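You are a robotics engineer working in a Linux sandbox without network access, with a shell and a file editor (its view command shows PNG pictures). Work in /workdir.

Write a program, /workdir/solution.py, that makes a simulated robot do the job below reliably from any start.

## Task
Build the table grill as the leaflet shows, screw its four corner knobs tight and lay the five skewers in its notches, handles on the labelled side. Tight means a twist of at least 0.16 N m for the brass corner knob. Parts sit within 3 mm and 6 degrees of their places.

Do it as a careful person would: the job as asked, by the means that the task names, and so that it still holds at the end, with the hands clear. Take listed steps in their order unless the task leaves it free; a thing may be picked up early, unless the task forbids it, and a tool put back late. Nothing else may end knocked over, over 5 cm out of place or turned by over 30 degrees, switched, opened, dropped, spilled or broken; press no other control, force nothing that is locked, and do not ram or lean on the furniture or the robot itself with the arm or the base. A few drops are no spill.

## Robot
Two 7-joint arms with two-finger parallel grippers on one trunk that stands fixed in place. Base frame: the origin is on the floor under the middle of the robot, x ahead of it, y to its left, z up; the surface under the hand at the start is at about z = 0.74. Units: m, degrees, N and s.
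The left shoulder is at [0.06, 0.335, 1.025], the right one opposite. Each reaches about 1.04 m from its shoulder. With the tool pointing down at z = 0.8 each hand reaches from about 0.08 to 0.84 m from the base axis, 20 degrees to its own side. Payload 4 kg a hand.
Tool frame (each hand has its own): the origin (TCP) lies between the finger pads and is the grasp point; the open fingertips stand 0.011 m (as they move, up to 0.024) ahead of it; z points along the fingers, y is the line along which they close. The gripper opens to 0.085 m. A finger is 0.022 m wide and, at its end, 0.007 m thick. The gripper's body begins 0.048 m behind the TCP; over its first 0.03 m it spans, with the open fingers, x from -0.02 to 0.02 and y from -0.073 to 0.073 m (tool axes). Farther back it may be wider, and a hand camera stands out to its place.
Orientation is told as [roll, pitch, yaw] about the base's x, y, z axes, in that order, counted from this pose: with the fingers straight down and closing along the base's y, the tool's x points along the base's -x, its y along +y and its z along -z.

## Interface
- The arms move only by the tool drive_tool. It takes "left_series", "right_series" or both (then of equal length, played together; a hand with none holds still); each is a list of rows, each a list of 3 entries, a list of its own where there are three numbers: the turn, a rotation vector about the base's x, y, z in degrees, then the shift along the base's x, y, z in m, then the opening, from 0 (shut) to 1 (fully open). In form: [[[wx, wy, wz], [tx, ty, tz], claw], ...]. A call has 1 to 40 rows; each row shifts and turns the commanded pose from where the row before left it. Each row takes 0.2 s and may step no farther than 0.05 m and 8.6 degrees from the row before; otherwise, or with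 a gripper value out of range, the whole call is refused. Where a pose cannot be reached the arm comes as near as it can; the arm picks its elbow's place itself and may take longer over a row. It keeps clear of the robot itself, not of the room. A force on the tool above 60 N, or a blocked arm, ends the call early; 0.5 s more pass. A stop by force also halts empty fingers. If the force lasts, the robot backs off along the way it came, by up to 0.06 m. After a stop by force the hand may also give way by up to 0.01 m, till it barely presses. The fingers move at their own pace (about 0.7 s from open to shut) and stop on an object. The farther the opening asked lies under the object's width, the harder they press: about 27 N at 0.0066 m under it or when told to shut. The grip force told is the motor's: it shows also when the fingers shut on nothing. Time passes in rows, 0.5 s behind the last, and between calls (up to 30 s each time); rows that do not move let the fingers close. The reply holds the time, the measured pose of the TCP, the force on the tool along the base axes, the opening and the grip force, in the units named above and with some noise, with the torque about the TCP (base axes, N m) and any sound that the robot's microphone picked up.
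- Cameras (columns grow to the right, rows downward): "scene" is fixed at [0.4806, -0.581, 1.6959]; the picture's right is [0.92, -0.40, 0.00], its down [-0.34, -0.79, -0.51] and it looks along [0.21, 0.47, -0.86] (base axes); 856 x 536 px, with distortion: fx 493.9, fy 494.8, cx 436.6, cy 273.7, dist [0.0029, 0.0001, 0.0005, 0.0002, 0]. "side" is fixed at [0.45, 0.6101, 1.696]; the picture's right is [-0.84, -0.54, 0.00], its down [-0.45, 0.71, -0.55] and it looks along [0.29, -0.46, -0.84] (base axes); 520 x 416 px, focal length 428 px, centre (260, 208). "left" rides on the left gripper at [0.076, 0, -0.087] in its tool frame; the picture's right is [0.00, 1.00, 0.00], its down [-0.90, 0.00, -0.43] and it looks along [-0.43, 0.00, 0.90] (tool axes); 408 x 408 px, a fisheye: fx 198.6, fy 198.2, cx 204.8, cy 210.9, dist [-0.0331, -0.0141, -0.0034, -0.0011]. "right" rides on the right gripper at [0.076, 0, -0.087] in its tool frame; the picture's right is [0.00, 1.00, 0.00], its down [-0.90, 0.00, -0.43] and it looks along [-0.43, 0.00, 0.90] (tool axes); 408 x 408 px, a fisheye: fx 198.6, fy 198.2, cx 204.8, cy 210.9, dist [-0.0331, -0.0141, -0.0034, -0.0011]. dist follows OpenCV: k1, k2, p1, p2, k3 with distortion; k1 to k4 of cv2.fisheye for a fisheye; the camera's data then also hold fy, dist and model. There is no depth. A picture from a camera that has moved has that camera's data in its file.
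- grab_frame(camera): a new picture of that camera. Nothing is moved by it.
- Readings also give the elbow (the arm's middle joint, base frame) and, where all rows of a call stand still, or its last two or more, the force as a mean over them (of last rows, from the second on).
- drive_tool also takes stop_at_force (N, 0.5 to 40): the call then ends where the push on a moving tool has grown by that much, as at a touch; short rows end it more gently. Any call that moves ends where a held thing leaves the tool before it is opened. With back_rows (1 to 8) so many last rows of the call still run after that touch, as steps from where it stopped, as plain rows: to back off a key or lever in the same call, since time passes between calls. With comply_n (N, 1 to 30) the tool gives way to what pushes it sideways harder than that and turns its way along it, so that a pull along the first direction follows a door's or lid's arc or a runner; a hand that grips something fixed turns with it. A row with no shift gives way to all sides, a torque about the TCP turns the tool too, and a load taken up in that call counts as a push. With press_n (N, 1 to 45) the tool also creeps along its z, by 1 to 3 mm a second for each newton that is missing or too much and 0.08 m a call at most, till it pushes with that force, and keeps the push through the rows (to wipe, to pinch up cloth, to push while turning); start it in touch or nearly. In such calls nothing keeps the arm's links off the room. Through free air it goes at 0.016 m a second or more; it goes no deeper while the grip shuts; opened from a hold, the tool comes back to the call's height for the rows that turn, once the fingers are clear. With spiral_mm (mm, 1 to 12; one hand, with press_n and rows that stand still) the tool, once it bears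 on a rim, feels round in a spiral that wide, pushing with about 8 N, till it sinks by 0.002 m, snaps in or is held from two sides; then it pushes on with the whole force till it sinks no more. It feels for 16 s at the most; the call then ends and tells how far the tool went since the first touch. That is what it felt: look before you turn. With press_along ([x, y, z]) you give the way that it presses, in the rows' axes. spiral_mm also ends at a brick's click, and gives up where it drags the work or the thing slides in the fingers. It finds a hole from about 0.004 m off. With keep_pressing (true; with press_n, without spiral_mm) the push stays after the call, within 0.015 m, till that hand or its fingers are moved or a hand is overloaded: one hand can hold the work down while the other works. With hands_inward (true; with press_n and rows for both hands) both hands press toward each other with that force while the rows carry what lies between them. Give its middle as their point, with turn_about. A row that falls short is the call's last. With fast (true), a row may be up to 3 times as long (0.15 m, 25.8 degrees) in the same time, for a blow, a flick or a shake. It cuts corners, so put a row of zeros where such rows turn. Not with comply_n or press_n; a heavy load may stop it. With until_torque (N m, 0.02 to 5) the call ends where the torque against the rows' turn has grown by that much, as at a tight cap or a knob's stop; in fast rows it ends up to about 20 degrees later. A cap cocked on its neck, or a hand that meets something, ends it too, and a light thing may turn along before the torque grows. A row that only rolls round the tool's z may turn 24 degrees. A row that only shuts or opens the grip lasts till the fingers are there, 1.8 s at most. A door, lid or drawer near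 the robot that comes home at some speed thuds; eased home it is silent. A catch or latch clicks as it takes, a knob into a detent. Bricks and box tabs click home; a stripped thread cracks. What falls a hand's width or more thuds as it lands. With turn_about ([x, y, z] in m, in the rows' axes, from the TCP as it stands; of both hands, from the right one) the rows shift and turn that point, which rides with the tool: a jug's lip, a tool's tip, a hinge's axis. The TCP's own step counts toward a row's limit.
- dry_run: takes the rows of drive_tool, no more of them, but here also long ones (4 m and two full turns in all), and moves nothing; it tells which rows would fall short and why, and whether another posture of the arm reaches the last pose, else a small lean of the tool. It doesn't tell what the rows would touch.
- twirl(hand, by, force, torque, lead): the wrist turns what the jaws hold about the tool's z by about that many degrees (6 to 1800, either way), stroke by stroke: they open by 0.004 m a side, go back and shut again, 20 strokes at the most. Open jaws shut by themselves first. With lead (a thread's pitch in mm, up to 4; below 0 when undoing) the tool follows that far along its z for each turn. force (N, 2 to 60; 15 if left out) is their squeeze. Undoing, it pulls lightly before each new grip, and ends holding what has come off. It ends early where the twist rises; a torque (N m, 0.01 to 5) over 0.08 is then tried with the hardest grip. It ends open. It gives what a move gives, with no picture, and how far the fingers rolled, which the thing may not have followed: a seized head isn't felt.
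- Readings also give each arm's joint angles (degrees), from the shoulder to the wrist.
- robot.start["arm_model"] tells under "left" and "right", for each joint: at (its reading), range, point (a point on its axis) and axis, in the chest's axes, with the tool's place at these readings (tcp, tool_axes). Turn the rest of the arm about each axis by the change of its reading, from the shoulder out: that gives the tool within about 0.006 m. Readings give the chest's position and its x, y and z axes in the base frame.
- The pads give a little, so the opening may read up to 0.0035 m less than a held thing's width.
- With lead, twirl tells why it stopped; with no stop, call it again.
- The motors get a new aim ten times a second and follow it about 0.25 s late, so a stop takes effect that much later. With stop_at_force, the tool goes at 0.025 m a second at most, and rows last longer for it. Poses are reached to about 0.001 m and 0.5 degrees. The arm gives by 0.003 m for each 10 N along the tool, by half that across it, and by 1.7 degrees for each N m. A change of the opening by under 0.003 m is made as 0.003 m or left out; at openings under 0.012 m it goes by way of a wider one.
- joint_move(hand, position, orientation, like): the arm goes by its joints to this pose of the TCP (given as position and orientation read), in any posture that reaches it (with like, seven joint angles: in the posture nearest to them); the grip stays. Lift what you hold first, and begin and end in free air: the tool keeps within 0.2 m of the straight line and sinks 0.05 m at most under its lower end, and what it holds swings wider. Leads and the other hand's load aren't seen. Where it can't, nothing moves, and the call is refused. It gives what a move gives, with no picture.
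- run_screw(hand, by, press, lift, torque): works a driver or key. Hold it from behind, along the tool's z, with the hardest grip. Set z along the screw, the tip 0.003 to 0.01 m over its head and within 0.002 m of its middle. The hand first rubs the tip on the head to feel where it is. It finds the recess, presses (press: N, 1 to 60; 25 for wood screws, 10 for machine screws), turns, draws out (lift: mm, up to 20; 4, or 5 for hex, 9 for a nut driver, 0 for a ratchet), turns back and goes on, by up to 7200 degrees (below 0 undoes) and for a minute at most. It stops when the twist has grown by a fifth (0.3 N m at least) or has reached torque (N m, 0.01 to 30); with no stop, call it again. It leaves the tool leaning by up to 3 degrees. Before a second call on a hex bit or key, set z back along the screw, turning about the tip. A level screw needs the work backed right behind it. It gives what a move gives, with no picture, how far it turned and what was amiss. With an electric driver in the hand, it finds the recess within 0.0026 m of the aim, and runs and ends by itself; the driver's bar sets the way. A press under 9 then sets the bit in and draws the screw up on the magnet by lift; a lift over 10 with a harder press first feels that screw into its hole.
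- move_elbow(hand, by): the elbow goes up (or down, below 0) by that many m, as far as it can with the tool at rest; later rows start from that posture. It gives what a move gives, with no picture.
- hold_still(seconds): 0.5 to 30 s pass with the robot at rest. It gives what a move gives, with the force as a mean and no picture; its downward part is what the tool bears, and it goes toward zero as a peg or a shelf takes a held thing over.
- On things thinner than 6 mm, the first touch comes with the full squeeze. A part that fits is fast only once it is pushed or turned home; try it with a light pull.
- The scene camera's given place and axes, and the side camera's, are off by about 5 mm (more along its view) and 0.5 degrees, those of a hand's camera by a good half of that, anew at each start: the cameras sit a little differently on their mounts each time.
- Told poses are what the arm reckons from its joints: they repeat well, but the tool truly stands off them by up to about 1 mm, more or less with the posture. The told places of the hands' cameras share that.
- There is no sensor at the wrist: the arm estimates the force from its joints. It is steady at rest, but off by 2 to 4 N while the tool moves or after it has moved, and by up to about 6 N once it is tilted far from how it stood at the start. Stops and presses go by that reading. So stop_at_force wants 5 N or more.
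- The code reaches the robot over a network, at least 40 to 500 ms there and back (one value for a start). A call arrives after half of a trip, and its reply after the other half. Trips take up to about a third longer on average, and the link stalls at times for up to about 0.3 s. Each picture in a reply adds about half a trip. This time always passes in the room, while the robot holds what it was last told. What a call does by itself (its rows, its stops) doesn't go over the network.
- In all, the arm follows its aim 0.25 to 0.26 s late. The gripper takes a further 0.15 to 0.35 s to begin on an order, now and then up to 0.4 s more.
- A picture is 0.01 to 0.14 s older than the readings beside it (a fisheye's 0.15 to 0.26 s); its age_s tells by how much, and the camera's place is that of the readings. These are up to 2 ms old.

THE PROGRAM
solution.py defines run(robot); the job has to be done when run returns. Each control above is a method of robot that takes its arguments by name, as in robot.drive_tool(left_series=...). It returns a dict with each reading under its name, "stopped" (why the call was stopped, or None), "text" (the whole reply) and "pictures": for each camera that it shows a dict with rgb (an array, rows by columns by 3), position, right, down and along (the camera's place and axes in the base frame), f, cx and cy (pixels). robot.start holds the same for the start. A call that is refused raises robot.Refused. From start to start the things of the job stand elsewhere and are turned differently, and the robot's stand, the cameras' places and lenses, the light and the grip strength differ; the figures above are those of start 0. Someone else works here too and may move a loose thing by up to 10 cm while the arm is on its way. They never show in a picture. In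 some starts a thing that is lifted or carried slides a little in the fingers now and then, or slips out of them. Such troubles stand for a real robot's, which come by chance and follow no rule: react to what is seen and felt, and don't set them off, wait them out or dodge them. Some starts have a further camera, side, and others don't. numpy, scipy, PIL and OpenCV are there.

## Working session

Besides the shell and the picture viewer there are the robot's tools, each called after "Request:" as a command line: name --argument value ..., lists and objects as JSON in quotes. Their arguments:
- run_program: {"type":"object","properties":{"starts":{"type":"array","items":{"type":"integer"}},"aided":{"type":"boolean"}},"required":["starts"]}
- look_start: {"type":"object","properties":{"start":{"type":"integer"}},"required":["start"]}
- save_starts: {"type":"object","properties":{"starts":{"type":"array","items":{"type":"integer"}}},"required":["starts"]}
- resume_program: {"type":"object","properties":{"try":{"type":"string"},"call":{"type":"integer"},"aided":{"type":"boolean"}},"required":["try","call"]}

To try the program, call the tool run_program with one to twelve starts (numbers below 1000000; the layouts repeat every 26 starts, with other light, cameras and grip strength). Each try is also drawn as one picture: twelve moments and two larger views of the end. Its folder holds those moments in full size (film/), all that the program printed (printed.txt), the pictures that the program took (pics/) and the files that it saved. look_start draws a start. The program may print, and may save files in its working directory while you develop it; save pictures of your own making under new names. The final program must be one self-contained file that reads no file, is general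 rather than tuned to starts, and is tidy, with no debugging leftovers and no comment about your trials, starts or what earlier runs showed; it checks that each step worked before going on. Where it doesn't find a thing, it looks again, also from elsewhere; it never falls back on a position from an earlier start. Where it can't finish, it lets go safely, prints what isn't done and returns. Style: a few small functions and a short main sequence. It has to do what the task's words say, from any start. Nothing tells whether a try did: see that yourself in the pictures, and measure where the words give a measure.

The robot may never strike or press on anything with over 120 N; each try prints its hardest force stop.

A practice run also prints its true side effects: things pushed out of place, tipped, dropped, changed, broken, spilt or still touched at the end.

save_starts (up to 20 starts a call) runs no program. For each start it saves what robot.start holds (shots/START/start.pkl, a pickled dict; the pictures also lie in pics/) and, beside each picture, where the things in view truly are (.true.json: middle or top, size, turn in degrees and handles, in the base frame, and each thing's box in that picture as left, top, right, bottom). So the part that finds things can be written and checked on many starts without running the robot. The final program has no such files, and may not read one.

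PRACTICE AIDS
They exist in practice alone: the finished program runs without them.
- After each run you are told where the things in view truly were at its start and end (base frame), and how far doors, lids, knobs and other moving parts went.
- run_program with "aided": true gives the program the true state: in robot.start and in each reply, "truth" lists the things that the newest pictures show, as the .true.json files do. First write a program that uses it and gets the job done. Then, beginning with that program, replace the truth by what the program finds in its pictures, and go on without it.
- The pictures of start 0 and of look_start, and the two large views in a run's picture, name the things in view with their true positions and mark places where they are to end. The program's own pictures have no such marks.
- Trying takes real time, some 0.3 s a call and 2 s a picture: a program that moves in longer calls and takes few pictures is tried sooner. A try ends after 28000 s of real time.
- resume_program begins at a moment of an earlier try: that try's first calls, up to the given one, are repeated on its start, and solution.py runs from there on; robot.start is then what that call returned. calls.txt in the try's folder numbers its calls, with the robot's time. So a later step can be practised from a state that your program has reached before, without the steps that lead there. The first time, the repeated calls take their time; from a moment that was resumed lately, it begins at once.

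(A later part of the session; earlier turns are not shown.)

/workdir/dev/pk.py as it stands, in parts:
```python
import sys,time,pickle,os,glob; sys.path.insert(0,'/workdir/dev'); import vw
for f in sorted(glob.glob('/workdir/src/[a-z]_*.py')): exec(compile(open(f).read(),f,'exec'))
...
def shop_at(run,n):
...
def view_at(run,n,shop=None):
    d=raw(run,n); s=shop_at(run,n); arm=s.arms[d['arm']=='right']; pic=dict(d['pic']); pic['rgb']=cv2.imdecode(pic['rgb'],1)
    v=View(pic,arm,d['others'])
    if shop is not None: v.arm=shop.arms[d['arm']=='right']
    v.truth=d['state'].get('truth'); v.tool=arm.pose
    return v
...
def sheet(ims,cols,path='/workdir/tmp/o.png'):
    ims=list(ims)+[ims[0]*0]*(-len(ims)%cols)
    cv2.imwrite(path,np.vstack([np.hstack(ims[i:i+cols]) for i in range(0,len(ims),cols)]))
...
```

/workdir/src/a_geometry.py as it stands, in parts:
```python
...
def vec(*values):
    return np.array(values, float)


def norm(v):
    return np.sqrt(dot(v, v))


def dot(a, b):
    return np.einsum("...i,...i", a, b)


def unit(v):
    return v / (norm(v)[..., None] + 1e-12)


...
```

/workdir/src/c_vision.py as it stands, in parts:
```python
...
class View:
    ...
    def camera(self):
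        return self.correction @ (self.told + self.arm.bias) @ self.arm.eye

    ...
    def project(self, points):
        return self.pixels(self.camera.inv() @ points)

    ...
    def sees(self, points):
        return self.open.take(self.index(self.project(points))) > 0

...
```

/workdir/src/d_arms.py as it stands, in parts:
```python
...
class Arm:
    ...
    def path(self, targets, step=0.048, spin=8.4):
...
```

Request:
run_program --starts '[52,53,56,57,60,61,63,64,65,69,70,71]'

```text
start 52: the program ran to its end; ended at 1764 s after 796 calls; force stops 0; side effects: none; picture: runs/027_start52/film.png
truly, at the start (base frame, m): notched grill wall middle [0.67, 0.245, 0.778], turned 0.0 degrees; grill end wall middle [0.562, 0.093, 0.761], turned -115.0 degrees; cast charcoal grate middle [0.62, 0.429, 0.754], turned 28.0 degrees; notched grill wall middle [0.67, 0.297, 0.778], turned 0.0 degrees; grill end wall middle [0.546, -0.06, 0.761], turned 114.0 degrees; cast charcoal grate middle [0.928, 0.384, 0.754], turned 109.0 degrees; dark-handled skewer middle [0.7, -0.177, 0.76], turned -90.0 degrees; dark-handled skewer middle [0.7, -0.221, 0.76], turned -90.0 degrees; dark-handled skewer middle [0.7, -0.265, 0.76], turned -90.0 degrees; dark-handled skewer middle [0.7, -0.309, 0.76], turned -90.0 degrees; dark-handled skewer middle [0.656, -0.418, 0.745], turned -70.0 degrees; brass corner knob middle [0.492, -0.363, 0.752], turned -129.0 degrees; brass corner knob middle [0.54, -0.207, 0.752], turned -166.0 degrees; brass corner knob middle [0.877, -0.113, 0.752], turned -56.0 degrees; brass corner knob middle [0.542, -0.335, 0.752], turned -87.0 degrees; table grill pan middle [0.705, 0.035, 0.801], turned -90.0 degrees
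truly, at the end (base frame, m): notched grill wall middle [0.77, 0.035, 0.815], turned -90.0 degrees; grill end wall middle [0.705, 0.178, 0.815], turned 180.0 degrees; cast charcoal grate middle [0.706, -0.027, 0.788], turned 90.0 degrees; notched grill wall middle [0.64, 0.034, 0.815], turned -90.0 degrees; grill end wall middle [0.705, -0.109, 0.815], turned 0.0 degrees; cast charcoal grate middle [0.706, 0.095, 0.788], turned 90.0 degrees; dark-handled skewer middle [0.683, -0.009, 0.842], turned -90.0 degrees; dark-handled skewer middle [0.685, 0.123, 0.842], turned -90.0 degrees; dark-handled skewer middle [0.684, 0.078, 0.842], turned -90.0 degrees; dark-handled skewer middle [0.685, 0.034, 0.842], turned -90.0 degrees; dark-handled skewer middle [0.685, -0.054, 0.842], turned -90.0 degrees; brass corner knob middle [0.64, -0.095, 0.862], turned 151.0 degrees; brass corner knob middle [0.77, 0.165, 0.862], turned 174.0 degrees; brass corner knob middle [0.77, -0.095, 0.862], turned -37.0 degrees; brass corner knob middle [0.64, 0.165, 0.862], turned -126.0 degrees
While fitting knob 3: the knob lies otherwise than it seemed.
The grill is built, its knobs are tight and the skewers lie in it.

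start 53: the program ran to its end; ended at 1714 s after 754 calls; force stops 0; side effects: none; picture: runs/027_start53/film.png
truly, at the start (base frame, m): notched grill wall middle [0.67, 0.195, 0.778], turned 0.0 degrees; grill end wall middle [0.541, 0.065, 0.778], turned -90.0 degrees; cast charcoal grate middle [0.59, 0.38, 0.754], turned -10.0 degrees; notched grill wall middle [0.67, 0.247, 0.778], turned 0.0 degrees; grill end wall middle [0.525, -0.186, 0.747], turned 87.0 degrees; cast charcoal grate middle [0.751, 0.37, 0.754], turned -163.0 degrees; dark-handled skewer middle [0.7, -0.227, 0.76], turned -90.0 degrees; dark-handled skewer middle [0.7, -0.271, 0.76], turned -90.0 degrees; dark-handled skewer middle [0.7, -0.315, 0.76], turned -90.0 degrees; dark-handled skewer middle [0.7, -0.359, 0.76], turned -90.0 degrees; dark-handled skewer middle [0.764, -0.48, 0.745], turned 129.0 degrees; brass corner knob middle [0.586, -0.105, 0.752], turned -139.0 degrees; brass corner knob middle [0.581, -0.166, 0.752], turned -54.0 degrees; brass corner knob middle [0.515, -0.343, 0.752], turned 164.0 degrees; brass corner knob middle [0.565, -0.489, 0.752], turned 97.0 degrees
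truly, at the end (base frame, m): notched grill wall middle [0.77, -0.015, 0.815], turned 90.0 degrees; grill end wall middle [0.706, -0.159, 0.815], turned 0.0 degrees; cast charcoal grate middle [0.705, 0.046, 0.788], turned -90.0 degrees; notched grill wall middle [0.64, -0.015, 0.815], turned -90.0 degrees; grill end wall middle [0.704, 0.129, 0.815], turned -180.0 degrees; cast charcoal grate middle [0.705, -0.075, 0.788], turned -90.0 degrees; dark-handled skewer middle [0.684, -0.059, 0.842], turned -89.0 degrees; dark-handled skewer middle [0.684, 0.073, 0.842], turned -90.0 degrees; dark-handled skewer middle [0.684, 0.029, 0.842], turned -90.0 degrees; dark-handled skewer middle [0.684, -0.015, 0.842], turned -90.0 degrees; dark-handled skewer middle [0.685, -0.103, 0.842], turned -90.0 degrees; brass corner knob middle [0.77, -0.145, 0.862], turned -119.0 degrees; brass corner knob middle [0.77, 0.115, 0.862], turned -33.0 degrees; brass corner knob middle [0.64, 0.115, 0.862], turned -54.0 degrees; brass corner knob middle [0.64, -0.145, 0.862], turned -123.0 degrees
The grill is built, its knobs are tight and the skewers lie in it.

start 56: the program ran to its end; ended at 1783 s after 790 calls; force stops 0; side effects: none; picture: runs/027_start56/film.png
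truly, at the start (base frame, m): notched grill wall middle [0.67, 0.245, 0.778], turned 0.0 degrees; grill end wall middle [0.552, 0.082, 0.761], turned 142.0 degrees; cast charcoal grate middle [0.583, 0.407, 0.754], turned 95.0 degrees; notched grill wall middle [0.67, 0.297, 0.778], turned 0.0 degrees; grill end wall middle [0.541, -0.045, 0.778], turned -90.0 degrees; cast charcoal grate middle [0.921, 0.434, 0.754], turned -91.0 degrees; dark-handled skewer middle [0.7, -0.177, 0.76], turned -90.0 degrees; dark-handled skewer middle [0.7, -0.221, 0.76], turned -90.0 degrees; dark-handled skewer middle [0.7, -0.265, 0.76], turned -90.0 degrees; dark-handled skewer middle [0.7, -0.309, 0.76], turned -90.0 degrees; dark-handled skewer middle [0.7, -0.353, 0.76], turned -90.0 degrees; brass corner knob middle [0.737, -0.129, 0.752], turned 79.0 degrees; brass corner knob middle [0.878, -0.29, 0.752], turned -9.0 degrees; brass corner knob middle [0.649, -0.406, 0.752], turned 110.0 degrees; brass corner knob middle [0.536, -0.257, 0.752], turned 6.0 degrees; table grill pan middle [0.705, 0.035, 0.801], turned -90.0 degrees
truly, at the end (base frame, m): notched grill wall middle [0.77, 0.035, 0.815], turned -90.0 degrees; grill end wall middle [0.706, 0.179, 0.815], turned -180.0 degrees; cast charcoal grate middle [0.705, -0.027, 0.788], turned 90.0 degrees; notched grill wall middle [0.64, 0.035, 0.815], turned -90.0 degrees; grill end wall middle [0.705, -0.109, 0.815], turned 0.0 degrees; cast charcoal grate middle [0.706, 0.096, 0.788], turned -90.0 degrees; dark-handled skewer middle [0.684, -0.052, 0.842], turned -90.0 degrees; dark-handled skewer middle [0.684, 0.123, 0.842], turned -90.0 degrees; dark-handled skewer middle [0.684, 0.079, 0.842], turned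 -90.0 degrees; dark-handled skewer middle [0.683, 0.035, 0.842], turned -90.0 degrees; dark-handled skewer middle [0.684, -0.009, 0.842], turned -90.0 degrees; brass corner knob middle [0.77, 0.165, 0.862], turned 39.0 degrees; brass corner knob middle [0.64, -0.095, 0.862], turned 73.0 degrees; brass corner knob middle [0.64, 0.165, 0.862], turned 91.0 degrees; brass corner knob middle [0.77, -0.095, 0.862], turned 92.0 degrees
While fitting knob 3: the knob has slipped from the hand.
The grill is built, its knobs are tight and the skewers lie in it.

start 57: the program ran to its end; ended at 1953 s after 847 calls; force stops 0; side effects: none; picture: runs/027_start57/film.png
truly, at the start (base frame, m): notched grill wall middle [0.672, 0.245, 0.778], turned 0.0 degrees; grill end wall middle [0.515, 0.269, 0.747], turned 88.0 degrees; cast charcoal grate middle [0.647, 0.43, 0.754], turned -66.0 degrees; notched grill wall middle [0.67, 0.297, 0.778], turned 0.0 degrees; grill end wall middle [0.544, 0.051, 0.761], turned 77.0 degrees; cast charcoal grate middle [0.837, 0.453, 0.754], turned -1.0 degrees; dark-handled skewer middle [0.7, -0.177, 0.76], turned -90.0 degrees; dark-handled skewer middle [0.7, -0.221, 0.76], turned -90.0 degrees; dark-handled skewer middle [0.7, -0.265, 0.76], turned -90.0 degrees; dark-handled skewer middle [0.647, -0.426, 0.745], turned -86.0 degrees; dark-handled skewer middle [0.726, -0.338, 0.76], turned 108.0 degrees; brass corner knob middle [0.587, -0.065, 0.752], turned -2.0 degrees; brass corner knob middle [0.519, -0.074, 0.752], turned -13.0 degrees; brass corner knob middle [0.53, -0.129, 0.752], turned 53.0 degrees; brass corner knob middle [0.511, -0.34, 0.752], turned 157.0 degrees
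truly, at the end (base frame, m): notched grill wall middle [0.77, 0.035, 0.815], turned -90.0 degrees; grill end wall middle [0.706, 0.179, 0.815], turned 180.0 degrees; cast charcoal grate middle [0.705, -0.026, 0.788], turned -90.0 degrees; notched grill wall middle [0.64, 0.036, 0.815], turned -90.0 degrees; grill end wall middle [0.706, -0.109, 0.815], turned 0.0 degrees; cast charcoal grate middle [0.706, 0.096, 0.788], turned -90.0 degrees; dark-handled skewer middle [0.684, 0.036, 0.842], turned -90.0 degrees; dark-handled skewer middle [0.685, 0.123, 0.842], turned -91.0 degrees; dark-handled skewer middle [0.685, 0.08, 0.842], turned -90.0 degrees; dark-handled skewer middle [0.685, -0.008, 0.842], turned -90.0 degrees; dark-handled skewer middle [0.684, -0.052, 0.842], turned -90.0 degrees; brass corner knob middle [0.64, 0.165, 0.862], turned -62.0 degrees; brass corner knob middle [0.77, 0.165, 0.862], turned -33.0 degrees; brass corner knob middle [0.77, -0.095, 0.862], turned -51.0 degrees; brass corner knob middle [0.64, -0.095, 0.862], turned 77.0 degrees
While fitting end wall 2: the end wall is not where it was.
While fitting end wall 2: the end wall is not where it was.
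While fitting end wall 2: the end wall is not where it was.
The grill is built, its knobs are tight and the skewers lie in it.

start 60: the program ran to its end; ended at 1752 s after 784 calls; force stops 0; side effects: none; picture: runs/027_start60/film.png
truly, at the start (base frame, m): notched grill wall middle [0.67, 0.245, 0.778], turned 0.0 degrees; grill end wall middle [0.541, 0.115, 0.778], turned -90.0 degrees; cast charcoal grate middle [0.597, 0.444, 0.754], turned 53.0 degrees; notched grill wall middle [0.67, 0.297, 0.778], turned 0.0 degrees; grill end wall middle [0.555, -0.05, 0.761], turned -94.0 degrees; cast charcoal grate middle [0.908, 0.381, 0.754], turned 26.0 degrees; dark-handled skewer middle [0.7, -0.177, 0.76], turned -90.0 degrees; dark-handled skewer middle [0.7, -0.221, 0.76], turned -90.0 degrees; dark-handled skewer middle [0.703, -0.14, 0.745], turned 92.0 degrees; dark-handled skewer middle [0.74, -0.295, 0.76], turned 83.0 degrees; dark-handled skewer middle [0.7, -0.353, 0.76], turned -90.0 degrees; brass corner knob middle [0.511, -0.309, 0.752], turned 21.0 degrees; brass corner knob middle [0.543, -0.15, 0.752], turned -63.0 degrees; brass corner knob middle [0.547, -0.393, 0.752], turned 57.0 degrees; brass corner knob middle [0.685, -0.42, 0.752], turned 48.0 degrees; table grill pan middle [0.705, 0.035, 0.801], turned -90.0 degrees
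truly, at the end (base frame, m): notched grill wall middle [0.77, 0.036, 0.815], turned -90.0 degrees; grill end wall middle [0.704, -0.109, 0.815], turned 0.0 degrees; cast charcoal grate middle [0.705, -0.026, 0.788], turned 90.0 degrees; notched grill wall middle [0.64, 0.035, 0.815], turned -90.0 degrees; grill end wall middle [0.704, 0.179, 0.815], turned -180.0 degrees; cast charcoal grate middle [0.705, 0.097, 0.788], turned -90.0 degrees; dark-handled skewer middle [0.683, 0.035, 0.842], turned -89.0 degrees; dark-handled skewer middle [0.683, 0.123, 0.842], turned -90.0 degrees; dark-handled skewer middle [0.684, -0.008, 0.842], turned -90.0 degrees; dark-handled skewer middle [0.683, -0.053, 0.842], turned -89.0 degrees; dark-handled skewer middle [0.684, 0.079, 0.842], turned -89.0 degrees; brass corner knob middle [0.64, -0.095, 0.862], turned -73.0 degrees; brass corner knob middle [0.77, 0.165, 0.862], turned -99.0 degrees; brass corner knob middle [0.64, 0.165, 0.862], turned 39.0 degrees; brass corner knob middle [0.77, -0.095, 0.862], turned 148.0 degrees
The grill is built, its knobs are tight and the skewers lie in it.

start 61: the program ran to its end; ended at 1725 s after 791 calls; force stops 0; side effects: none; picture: runs/027_start61/film.png
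truly, at the start (base frame, m): notched grill wall middle [0.67, 0.245, 0.778], turned 0.0 degrees; grill end wall middle [0.541, 0.115, 0.778], turned -90.0 degrees; cast charcoal grate middle [0.549, 0.471, 0.754], turned -169.0 degrees; notched grill wall middle [0.67, 0.297, 0.778], turned 0.0 degrees; grill end wall middle [0.541, -0.045, 0.778], turned -90.0 degrees; cast charcoal grate middle [0.845, 0.469, 0.754], turned 131.0 degrees; dark-handled skewer middle [0.7, -0.177, 0.76], turned -90.0 degrees; dark-handled skewer middle [0.7, -0.221, 0.76], turned -90.0 degrees; dark-handled skewer middle [0.754, -0.134, 0.745], turned -90.0 degrees; dark-handled skewer middle [0.779, -0.301, 0.761], turned -74.0 degrees; dark-handled skewer middle [0.705, -0.433, 0.745], turned -65.0 degrees; brass corner knob middle [0.601, 0.13, 0.752], turned 168.0 degrees; brass corner knob middle [0.509, -0.202, 0.752], turned 27.0 degrees; brass corner knob middle [0.523, -0.345, 0.752], turned -53.0 degrees; brass corner knob middle [0.538, -0.42, 0.752], turned -179.0 degrees; table grill pan middle [0.705, 0.035, 0.801], turned -90.0 degrees
truly, at the end (base frame, m): notched grill wall middle [0.77, 0.035, 0.815], turned -90.0 degrees; grill end wall middle [0.705, 0.178, 0.815], turned 180.0 degrees; cast charcoal grate middle [0.705, -0.026, 0.788], turned 90.0 degrees; notched grill wall middle [0.64, 0.034, 0.815], turned -90.0 degrees; grill end wall middle [0.706, -0.109, 0.815], turned 0.0 degrees; cast charcoal grate middle [0.705, 0.095, 0.788], turned 90.0 degrees; dark-handled skewer middle [0.684, 0.079, 0.842], turned -90.0 degrees; dark-handled skewer middle [0.685, 0.123, 0.842], turned -90.0 degrees; dark-handled skewer middle [0.684, -0.053, 0.842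], turned -90.0 degrees; dark-handled skewer middle [0.684, 0.035, 0.842], turned -90.0 degrees; dark-handled skewer middle [0.684, -0.009, 0.842], turned -90.0 degrees; brass corner knob middle [0.77, -0.096, 0.862], turned -170.0 degrees; brass corner knob middle [0.77, 0.164, 0.862], turned 5.0 degrees; brass corner knob middle [0.64, 0.165, 0.862], turned -73.0 degrees; brass corner knob middle [0.64, -0.095, 0.862], turned 101.0 degrees
The grill is built, its knobs are tight and the skewers lie in it.

start 63: the program ran to its end; ended at 1775 s after 800 calls; force stops 0; side effects: none; picture: runs/027_start63/film.png
truly, at the start (base frame, m): notched grill wall middle [0.67, 0.195, 0.778], turned 0.0 degrees; grill end wall middle [0.541, 0.065, 0.778], turned -90.0 degrees; cast charcoal grate middle [0.608, 0.396, 0.754], turned 178.0 degrees; notched grill wall middle [0.67, 0.247, 0.778], turned 0.0 degrees; grill end wall middle [0.541, -0.095, 0.778], turned -90.0 degrees; cast charcoal grate middle [0.903, 0.42, 0.754], turned 80.0 degrees; dark-handled skewer middle [0.677, -0.201, 0.745], turned 92.0 degrees; dark-handled skewer middle [0.7, -0.271, 0.76], turned -90.0 degrees; dark-handled skewer middle [0.7, -0.315, 0.76], turned -90.0 degrees; dark-handled skewer middle [0.7, -0.359, 0.76], turned -90.0 degrees; dark-handled skewer middle [0.7, -0.403, 0.76], turned -90.0 degrees; brass corner knob middle [0.718, -0.514, 0.752], turned -179.0 degrees; brass corner knob middle [0.595, -0.136, 0.752], turned -173.0 degrees; brass corner knob middle [0.808, -0.463, 0.752], turned 154.0 degrees; brass corner knob middle [0.579, -0.454, 0.752], turned 129.0 degrees; table grill pan middle [0.705, -0.015, 0.801], turned -90.0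 degrees
truly, at the end (base frame, m): notched grill wall middle [0.77, -0.015, 0.815], turned 90.0 degrees; grill end wall middle [0.705, 0.129, 0.815], turned -180.0 degrees; cast charcoal grate middle [0.705, -0.077, 0.788], turned 90.0 degrees; notched grill wall middle [0.64, -0.015, 0.815], turned -90.0 degrees; grill end wall middle [0.705, -0.159, 0.815], turned 0.0 degrees; cast charcoal grate middle [0.705, 0.045, 0.788], turned 90.0 degrees; dark-handled skewer middle [0.685, -0.103, 0.842], turned -90.0 degrees; dark-handled skewer middle [0.684, 0.073, 0.842], turned -90.0 degrees; dark-handled skewer middle [0.684, 0.028, 0.842], turned -90.0 degrees; dark-handled skewer middle [0.683, -0.016, 0.842], turned -90.0 degrees; dark-handled skewer middle [0.685, -0.059, 0.842], turned -90.0 degrees; brass corner knob middle [0.64, 0.115, 0.862], turned -39.0 degrees; brass corner knob middle [0.77, 0.115, 0.862], turned 150.0 degrees; brass corner knob middle [0.64, -0.145, 0.862], turned -126.0 degrees; brass corner knob middle [0.77, -0.145, 0.862], turned 69.0 degrees
While fitting grate 2: the grate is not where it was.
The grill is built, its knobs are tight and the skewers lie in it.

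start 64: the program ran to its end; ended at 1798 s after 761 calls; force stops 0; side effects: none; picture: runs/027_start64/film.png
truly, at the start (base frame, m): notched grill wall middle [0.67, 0.245, 0.778], turned 0.0 degrees; grill end wall middle [0.538, 0.141, 0.761], turned 0.0 degrees; cast charcoal grate middle [0.581, 0.393, 0.754], turned -173.0 degrees; notched grill wall middle [0.67, 0.297, 0.778], turned 0.0 degrees; grill end wall middle [0.505, -0.091, 0.747], turned -91.0 degrees; cast charcoal grate middle [0.844, 0.418, 0.754], turned 138.0 degrees; dark-handled skewer middle [0.7, -0.177, 0.76], turned -90.0 degrees; dark-handled skewer middle [0.7, -0.221, 0.76], turned -90.0 degrees; dark-handled skewer middle [0.7, -0.265, 0.76], turned -90.0 degrees; dark-handled skewer middle [0.7, -0.309, 0.76], turned -90.0 degrees; dark-handled skewer middle [0.7, -0.353, 0.76], turned -90.0 degrees; brass corner knob middle [0.613, -0.435, 0.752], turned -96.0 degrees; brass corner knob middle [0.601, -0.022, 0.752], turned -137.0 degrees; brass corner knob middle [0.596, 0.058, 0.752], turned -33.0 degrees; brass corner knob middle [0.695, -0.425, 0.752], turned 168.0 degrees; table grill pan middle [0.705, 0.035, 0.801], turned -90.0 degrees
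truly, at the end (base frame, m): notched grill wall middle [0.77, 0.035, 0.815], turned -90.0 degrees; grill end wall middle [0.706, -0.109, 0.815], turned 0.0 degrees; cast charcoal grate middle [0.704, -0.027, 0.788], turned 90.0 degrees; notched grill wall middle [0.64, 0.035, 0.815], turned -90.0 degrees; grill end wall middle [0.704, 0.179, 0.815], turned -180.0 degrees; cast charcoal grate middle [0.705, 0.095, 0.788], turned 90.0 degrees; dark-handled skewer middle [0.684, -0.053, 0.842], turned -90.0 degrees; dark-handled skewer middle [0.684, 0.123, 0.842], turned -90.0 degrees; dark-handled skewer middle [0.685, 0.079, 0.842], turned -90.0 degrees; dark-handled skewer middle [0.685, 0.035, 0.842], turned -90.0 degrees; dark-handled skewer middle [0.685, -0.009, 0.842], turned -90.0 degrees; brass corner knob middle [0.64, 0.165, 0.862], turned 48.0 degrees; brass corner knob middle [0.77, 0.165, 0.862], turned -156.0 degrees; brass corner knob middle [0.77, -0.095, 0.862], turned 7.0 degrees; brass corner knob middle [0.64, -0.095, 0.862], turned -68.0 degrees
The grill is built, its knobs are tight and the skewers lie in it.

start 65: the program ran to its end; ended at 1934 s after 858 calls; force stops 0; side effects: none; picture: runs/027_start65/film.png
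truly, at the start (base frame, m): notched grill wall middle [0.67, 0.245, 0.778], turned 0.0 degrees; grill end wall middle [0.553, 0.2, 0.747], turned 4.0 degrees; cast charcoal grate middle [0.571, 0.443, 0.754], turned 84.0 degrees; notched grill wall middle [0.67, 0.297, 0.778], turned 0.0 degrees; grill end wall middle [0.541, -0.045, 0.778], turned -90.0 degrees; cast charcoal grate middle [0.878, 0.479, 0.754], turned 86.0 degrees; dark-handled skewer middle [0.754, -0.164, 0.759], turned -105.0 degrees; dark-handled skewer middle [0.748, -0.435, 0.745], turned -106.0 degrees; dark-handled skewer middle [0.7, -0.265, 0.76], turned -90.0 degrees; dark-handled skewer middle [0.7, -0.309, 0.76], turned -90.0 degrees; dark-handled skewer middle [0.7, -0.353, 0.76], turned -90.0 degrees; brass corner knob middle [0.542, -0.263, 0.752], turned 35.0 degrees; brass corner knob middle [0.554, 0.055, 0.752], turned 31.0 degrees; brass corner knob middle [0.506, -0.428, 0.752], turned 134.0 degrees; brass corner knob middle [0.495, -0.101, 0.752], turned -156.0 degrees; table grill pan middle [0.705, 0.035, 0.801], turned -90.0 degrees
truly, at the end (base frame, m): notched grill wall middle [0.769, 0.034, 0.815], turned -90.0 degrees; grill end wall middle [0.705, 0.178, 0.815], turned 180.0 degrees; cast charcoal grate middle [0.705, -0.026, 0.788], turned 90.0 degrees; notched grill wall middle [0.639, 0.034, 0.815], turned -90.0 degrees; grill end wall middle [0.704, -0.11, 0.815], turned 0.0 degrees; cast charcoal grate middle [0.705, 0.094, 0.788], turned 89.0 degrees; dark-handled skewer middle [0.683, -0.054, 0.842], turned -90.0 degrees; dark-handled skewer middle [0.684, -0.01, 0.842], turned -90.0 degrees; dark-handled skewer middle [0.683, 0.122, 0.842], turned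 -90.0 degrees; dark-handled skewer middle [0.684, 0.077, 0.842], turned -90.0 degrees; dark-handled skewer middle [0.683, 0.034, 0.842], turned -90.0 degrees; brass corner knob middle [0.768, -0.096, 0.862], turned 121.0 degrees; brass corner knob middle [0.64, 0.165, 0.862], turned -146.0 degrees; brass corner knob middle [0.638, -0.095, 0.862], turned 54.0 degrees; brass corner knob middle [0.77, 0.164, 0.862], turned 149.0 degrees
While fitting skewer 5: the fingers met something on the way to the skewer.
While fitting skewer 5: the fingers met something on the way to the skewer.
While fitting skewer 5: the fingers met something on the way to the skewer.
While fitting skewer 5: the fingers met something on the way to the skewer.
While fitting skewer 5: the fingers met something on the way to the skewer.
The grill is built, its knobs are tight and the skewers lie in it.

start 69: the program ran to its end; ended at 1967 s after 853 calls; force stops 0; side effects: none; picture: runs/027_start69/film.png
truly, at the start (base frame, m): notched grill wall middle [0.67, 0.345, 0.778], turned 0.0 degrees; grill end wall middle [0.543, 0.234, 0.761], turned 85.0 degrees; cast charcoal grate middle [0.59, 0.502, 0.754], turned 45.0 degrees; notched grill wall middle [0.67, 0.397, 0.778], turned 0.0 degrees; grill end wall middle [0.555, 0.019, 0.761], turned -124.0 degrees; cast charcoal grate middle [0.833, 0.532, 0.754], turned 100.0 degrees; dark-handled skewer middle [0.7, -0.077, 0.76], turned -90.0 degrees; dark-handled skewer middle [0.7, -0.121, 0.76], turned -90.0 degrees; dark-handled skewer middle [0.7, -0.165, 0.76], turned -90.0 degrees; dark-handled skewer middle [0.7, -0.209, 0.76], turned -90.0 degrees; dark-handled skewer middle [0.7, -0.253, 0.76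], turned -90.0 degrees; brass corner knob middle [0.706, -0.027, 0.752], turned -4.0 degrees; brass corner knob middle [0.514, 0.112, 0.752], turned 46.0 degrees; brass corner knob middle [0.634, -0.347, 0.752], turned -56.0 degrees; brass corner knob middle [0.816, 0.077, 0.752], turned -65.0 degrees; table grill pan middle [0.705, 0.135, 0.801], turned -90.0 degrees
truly, at the end (base frame, m): notched grill wall middle [0.771, 0.135, 0.815], turned -90.0 degrees; grill end wall middle [0.705, 0.279, 0.815], turned 180.0 degrees; cast charcoal grate middle [0.706, 0.074, 0.788], turned 90.0 degrees; notched grill wall middle [0.64, 0.135, 0.815], turned -90.0 degrees; grill end wall middle [0.705, -0.009, 0.815], turned 0.0 degrees; cast charcoal grate middle [0.706, 0.195, 0.788], turned 90.0 degrees; dark-handled skewer middle [0.686, 0.047, 0.842], turned -90.0 degrees; dark-handled skewer middle [0.684, 0.223, 0.842], turned -90.0 degrees; dark-handled skewer middle [0.683, 0.179, 0.842], turned -90.0 degrees; dark-handled skewer middle [0.685, 0.135, 0.842], turned -90.0 degrees; dark-handled skewer middle [0.685, 0.091, 0.842], turned -90.0 degrees; brass corner knob middle [0.77, 0.005, 0.862], turned -64.0 degrees; brass corner knob middle [0.77, 0.265, 0.862], turned -155.0 degrees; brass corner knob middle [0.64, 0.265, 0.862], turned -74.0 degrees; brass corner knob middle [0.64, 0.005, 0.862], turned 29.0 degrees
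While fitting grate 1: the knob lies otherwise than it seemed.
While fitting end wall 2: the end wall has slipped from the hand.
While fitting knob 4: the knob is not where it was.
The grill is built, its knobs are tight and the skewers lie in it.

start 70: the program ran to its end; ended at 1780 s after 799 calls; force stops 0; side effects: none; picture: runs/027_start70/film.png
truly, at the start (base frame, m): notched grill wall middle [0.67, 0.195, 0.778], turned 0.0 degrees; grill end wall middle [0.506, 0.113, 0.747], turned -91.0 degrees; cast charcoal grate middle [0.617, 0.429, 0.754], turned 48.0 degrees; notched grill wall middle [0.67, 0.247, 0.778], turned 0.0 degrees; grill end wall middle [0.557, -0.165, 0.751], turned 83.0 degrees; cast charcoal grate middle [0.91, 0.294, 0.754], turned -38.0 degrees; dark-handled skewer middle [0.826, 0.05, 0.745], turned -170.0 degrees; dark-handled skewer middle [0.7, -0.271, 0.76], turned -90.0 degrees; dark-handled skewer middle [0.633, -0.468, 0.745], turned 87.0 degrees; dark-handled skewer middle [0.7, -0.359, 0.76], turned -90.0 degrees; dark-handled skewer middle [0.7, -0.403, 0.76], turned -90.0 degrees; brass corner knob middle [0.596, -0.136, 0.752], turned -127.0 degrees; brass corner knob middle [0.578, -0.021, 0.752], turned 54.0 degrees; brass corner knob middle [0.515, -0.346, 0.752], turned -160.0 degrees; brass corner knob middle [0.545, -0.261, 0.752], turned 159.0 degrees; table grill pan middle [0.705, -0.015, 0.801], turned -90.0 degrees
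truly, at the end (base frame, m): notched grill wall middle [0.77, -0.015, 0.815], turned 90.0 degrees; grill end wall middle [0.706, 0.129, 0.815], turned -180.0 degrees; cast charcoal grate middle [0.706, -0.077, 0.788], turned 90.0 degrees; notched grill wall middle [0.64, -0.016, 0.815], turned -90.0 degrees; grill end wall middle [0.706, -0.159, 0.815], turned 0.0 degrees; cast charcoal grate middle [0.705, 0.045, 0.788], turned -90.0 degrees; dark-handled skewer middle [0.684, -0.059, 0.842], turned -90.0 degrees; dark-handled skewer middle [0.684, 0.072, 0.842], turned -90.0 degrees; dark-handled skewer middle [0.685, -0.103, 0.842], turned -90.0 degrees; dark-handled skewer middle [0.684, 0.029, 0.842], turned -90.0 degrees; dark-handled skewer middle [0.684, -0.015, 0.842], turned -90.0 degrees; brass corner knob middle [0.64, 0.115, 0.862], turned 149.0 degrees; brass corner knob middle [0.77, 0.115, 0.862], turned -6.0 degrees; brass corner knob middle [0.64, -0.145, 0.862], turned 117.0 degrees; brass corner knob middle [0.77, -0.145, 0.862], turned -143.0 degrees
The grill is built, its knobs are tight and the skewers lie in it.

start 71: the program ran to its end; ended at 1755 s after 806 calls; force stops 0; side effects: none; picture: runs/027_start71/film.png
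truly, at the start (base frame, m): notched grill wall middle [0.67, 0.195, 0.778], turned 0.0 degrees; grill end wall middle [0.538, 0.099, 0.761], turned -20.0 degrees; cast charcoal grate middle [0.574, 0.471, 0.754], turned 157.0 degrees; notched grill wall middle [0.67, 0.247, 0.778], turned 0.0 degrees; grill end wall middle [0.687, -0.206, 0.759], turned -2.0 degrees; cast charcoal grate middle [0.868, 0.391, 0.754], turned -25.0 degrees; dark-handled skewer middle [0.823, -0.091, 0.745], turned 11.0 degrees; dark-handled skewer middle [0.7, -0.271, 0.76], turned -90.0 degrees; dark-handled skewer middle [0.7, -0.315, 0.76], turned -90.0 degrees; dark-handled skewer middle [0.7, -0.359, 0.76], turned -90.0 degrees; dark-handled skewer middle [0.7, -0.403, 0.76], turned -90.0 degrees; brass corner knob middle [0.606, -0.47, 0.752], turned -13.0 degrees; brass corner knob middle [0.495, -0.084, 0.752], turned 18.0 degrees; brass corner knob middle [0.763, -0.478, 0.752], turned -113.0 degrees; brass corner knob middle [0.525, -0.026, 0.752], turned -92.0 degrees; table grill pan middle [0.705, -0.015, 0.801], turned -90.0 degrees
truly, at the end (base frame, m): notched grill wall middle [0.769, -0.016, 0.815], turned 90.0 degrees; grill end wall middle [0.706, 0.128, 0.815], turned -180.0 degrees; cast charcoal grate middle [0.705, -0.078, 0.788], turned 90.0 degrees; notched grill wall middle [0.64, -0.016, 0.815], turned -90.0 degrees; grill end wall middle [0.705, -0.159, 0.815], turned 0.0 degrees; cast charcoal grate middle [0.705, 0.045, 0.788], turned -90.0 degrees; dark-handled skewer middle [0.683, -0.103, 0.842], turned -90.0 degrees; dark-handled skewer middle [0.683, 0.072, 0.842], turned -90.0 degrees; dark-handled skewer middle [0.683, 0.029, 0.842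], turned -90.0 degrees; dark-handled skewer middle [0.684, -0.015, 0.842], turned -90.0 degrees; dark-handled skewer middle [0.683, -0.06, 0.842], turned -90.0 degrees; brass corner knob middle [0.64, 0.115, 0.862], turned -33.0 degrees; brass corner knob middle [0.77, 0.114, 0.862], turned -41.0 degrees; brass corner knob middle [0.639, -0.145, 0.862], turned -47.0 degrees; brass corner knob middle [0.769, -0.146, 0.862], turned 167.0 degrees
The grill is built, its knobs are tight and the skewers lie in it.
```

```bash
cd /workdir; grep -h "twirl" runs/027_*/log.txt | cut -c1-150 | awk '{$1="";$2="";$3="";print}' | sed 's/^ *//' | cut -c1-120 | sort | uniq -c | sort -rn | head -50; grep -h "knob off\|knob high" runs/027_*/log.txt | cut -c15-100 | sed 's/ \+/ /g' | paste -sd'|' | cut -c1-4000
```

```text
      9 twirl 2400.0 the twist at the wrist rose to the torque asked for 2.0 None
      7 twirl 2352.0 the twist at the wrist rose to the torque asked for 2.0 None
      4 twirl 2352.0 the twist at the wrist rose to the torque asked for 0.0 None
      3 twirl 2352.0 the twist at the wrist rose to the torque asked for 22.0 None
      3 twirl 2340.0 the twist at the wrist rose to the torque asked for 2.0 None
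      2 twirl 2400.0 the twist at the wrist rose to the torque asked for 0.0 None
      2 twirl 2364.0 the twist at the wrist rose to the torque asked for 22.0 None
      2 twirl 2352.0 the twist at the wrist rose to the torque asked for 1.0 None
      2 twirl 2301.6000000000004 the twist at the wrist rose to the torque asked for 2.0 None
      1 twirl 2400.0 the twist at the wrist rose to the torque asked for 23.0 None
      1 twirl 2400.0 the twist at the wrist rose to the torque asked for 21.0 None
      1 twirl 2376.0 the twist at the wrist rose to the torque asked for 2.0 None
      1 twirl 2364.0 the twist at the wrist rose to the torque asked for 2.0 None
      1 twirl 2364.0 the twist at the wrist rose to the torque asked for 0.0 None
      1 twirl 2340.0 the twist at the wrist rose to the torque asked for 17.0 None
      1 twirl 2301.6000000000004 the twist at the wrist rose to the torque asked for 17.0 None
      1 twirl 2301.6000000000004 the twist at the wrist rose to the torque asked for 16.0 None
      1 twirl 2284.7999999999997 the twist at the wrist rose to the torque asked for 22.0 None
      1 twirl 2284.7999999999997 the twist at the wrist rose to the torque asked for 2.0 None
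      1 twirl 2284.7999999999997 the twist at the wrist rose to the torque asked for 17.0 None
      1 twirl 2268.0 the twist at the wrist rose to the torque asked for 22.0 None
      1 twirl 2268.0 the twist at the wrist rose to the torque asked for 11.0 None
      1 twirl 2246.4 the twist at the wrist rose to the torque asked for 2.0 None
 knob off [-0.6 0.4 0.6] | knob high [-0.1 0.2 3.4]| knob off [-0.3 0.1 -0.8] it sank and bears again, or i| knob off [-0.4 0.6 0.4] | knob off [-0.4 0.1 -0.1] | knob off [ 1.9 -0.6 -0.7] | knob off [-1.1 -0.8 0.4] the force on the tool changed| knob off [-0. -1.1 0.2] the force on the tool changed| knob high [-0.1 -0.7 5.2]| knob off [-1.4 -1.1 0.1] it sank and bears again, or i| knob off [ 0.7 0.7 -0.2] | knob off [ 0.1 -1.3 -2. ] the force on the tool changed| knob high [-0.1 0. 5.1]| knob off [-2.9 0.8 -2.2] it sank and bears again, or i| knob off [ 0.2 -1.4 -0.2] | knob high [-0.2 0.4 3.3]| knob off [-1. 0.6 -0.2] it sank and bears again, or is| knob high [-0.1 -0.8 4.4]| knob off [-0.2 -1.5 -0.5] it sank and bears again, or i| knob off [0. 0.4 0.5] the force on the tool changed | knob high [-0.2 -0.9 5.1]| knob off [-0.5 -2. 0.2] it sank and bears again, or i| knob high [-0.1 -0.1 5.2]| knob off [ 1.8 -0.8 -1. ] it sank and bears again, or is| knob off [ 1.3 0.6 -0.3] the force on the tool changed| knob off [ 0.1 0.1 -0.1] the force on the tool changed| knob off [-0.1 0.3 0.6] the force on the tool changed| knob high [-0. 0.3 5.2]| knob off [-0.9 0.7 -0.4] it sank and bears again, or is| knob off [-0.2 -0.2 -0.1] the force on the tool changed| knob off [ 0.4 -0.3 0.8] the force on the tool changed | knob off [0.4 1.5 0.2] the force on the tool changed| knob high [ 0.2 -0. 3.4]| knob off [-1.2 0.2 -0.9] it sank and bears again, or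 is| knob high [-0.1 0.1 4.1]| knob off [-1.1 -0.1 0.1] it sank and bears again, or i| knob off [-0.1 -0. 0.3] the force on the tool changed| knob off [-0.1 0. 0.4] the force on the tool changed| knob off [ 1. -0.4 0.2] the force on the tool changed | knob off [ 0.1 0. -0.2] the force on the tool changed| knob off [-0.4 -0.8 0.4] the force on the tool changed| knob high [-0.5 -0.4 4.5]| knob off [-1.3 -1. -0.4] it sank and bears again, or i| knob off [ 1.8 0. -0.3] the force on the tool changed | knob off [ 0.5 1. -0. ] | knob off [-0.6 -0.3 0.6] the force on the tool changed | knob high [-0. 0.3 6.3]| knob off [-0.2 -3.4 0.3] it sank and bears again, or i| knob off [-0.3 1.1 0.4] the force on the tool changed | knob off [ 0.7 0.6 -1.3] the force on the tool changed| knob high [-0.3 0.1 6. ]| knob off [-4.6 -0.7 -0.7] it sank and bears again, or i| knob off [0.5 0.2 1.3] the force on the tool changed | knob off [-0.1 0.1 0.8] the force on the tool changed | knob off [0.5 0.5 0.1] the force on the tool changed| knob off [ 0.3 -0.6 0.8] the force on the tool changed | knob off [-0.6 -0. -0.6] | knob off [ 1.6 1.1 -1.1] the force on the tool changed | knob high [1.4 0.6 3.8]| knob off [ 1.4 2.1 -1.7] | knob off [ 0.2 -0.1 0.1] | knob off [0.1 0.9 1.3] the force on the tool changed
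```

View /workdir/runs/027_start65/film.png

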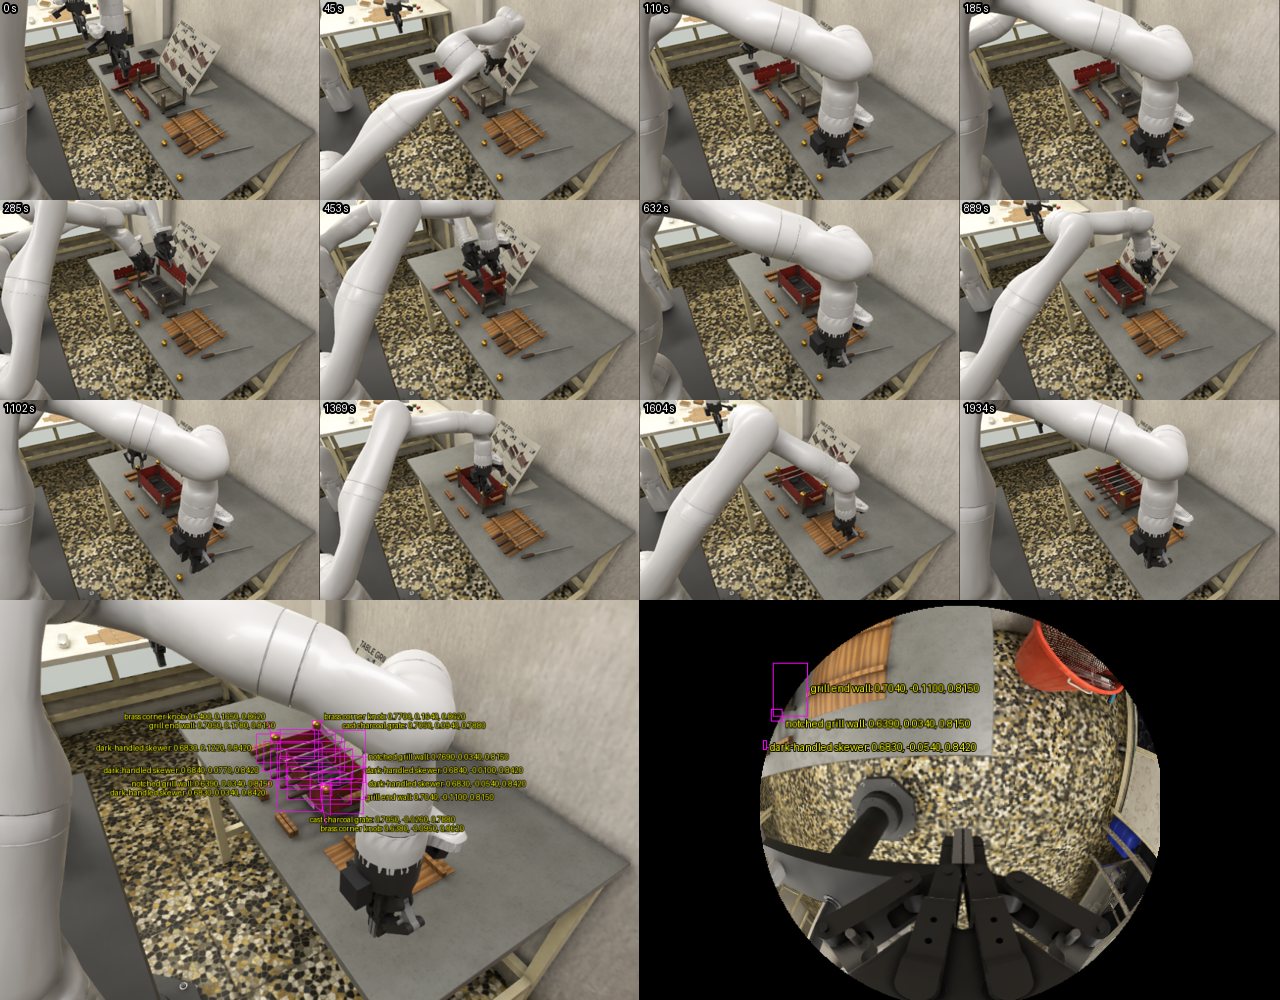

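```bash
cd /workdir && cat > tmp/lab.py <<'EOF'
import sys; sys.path.insert(0,'/workdir/dev')
from pk import *
def face(run,side):
    best=None
    for n in range(1,23):
        try: v=view_at(run,n,shop_at(run,22))
        except Exception as e: continue
        s=shop_at(run,22); P=s.pan.pose
        c=P@vec(0.0678*side,0,0.03); d=v.camera.p-c
        sc=dot(unit(d),P.x*side)/norm(d)*v.sees(c[None]+np.array([[0,0,0],[0,.04,0],[0,-.04,0]])).all()
        if best is None or sc>best[0]: best=(sc,v,P)
    _,v,P=best
    ys=np.linspace(0.13,-0.13,420)*-side; zs=np.linspace(0.05,0.0,80)
    pts=np.stack(np.broadcast_arrays(0.0678*side,ys[None,:],zs[:,None]),-1)
    px=v.project(P@pts.reshape(-1,3)).reshape(80,420,2).astype(np.float32)
    return cv2.remap(np.ascontiguousarray(v.rgb[:,:,::-1]),px[...,0],px[...,1],cv2.INTER_CUBIC)
runs=sorted(glob.glob('/workdir/runs/027_*'))+sorted(glob.glob('/workdir/runs/025_*'))
ims=[]
for r in runs:
    r=os.path.basename(r); im=face(r,-1); cv2.putText(im,r[9:],(2,14),0,0.5,(0,255,255),1); ims.append(im)
sheet(ims,3)
EOF
python3 tmp/lab.py
```

```text
(no output)
```

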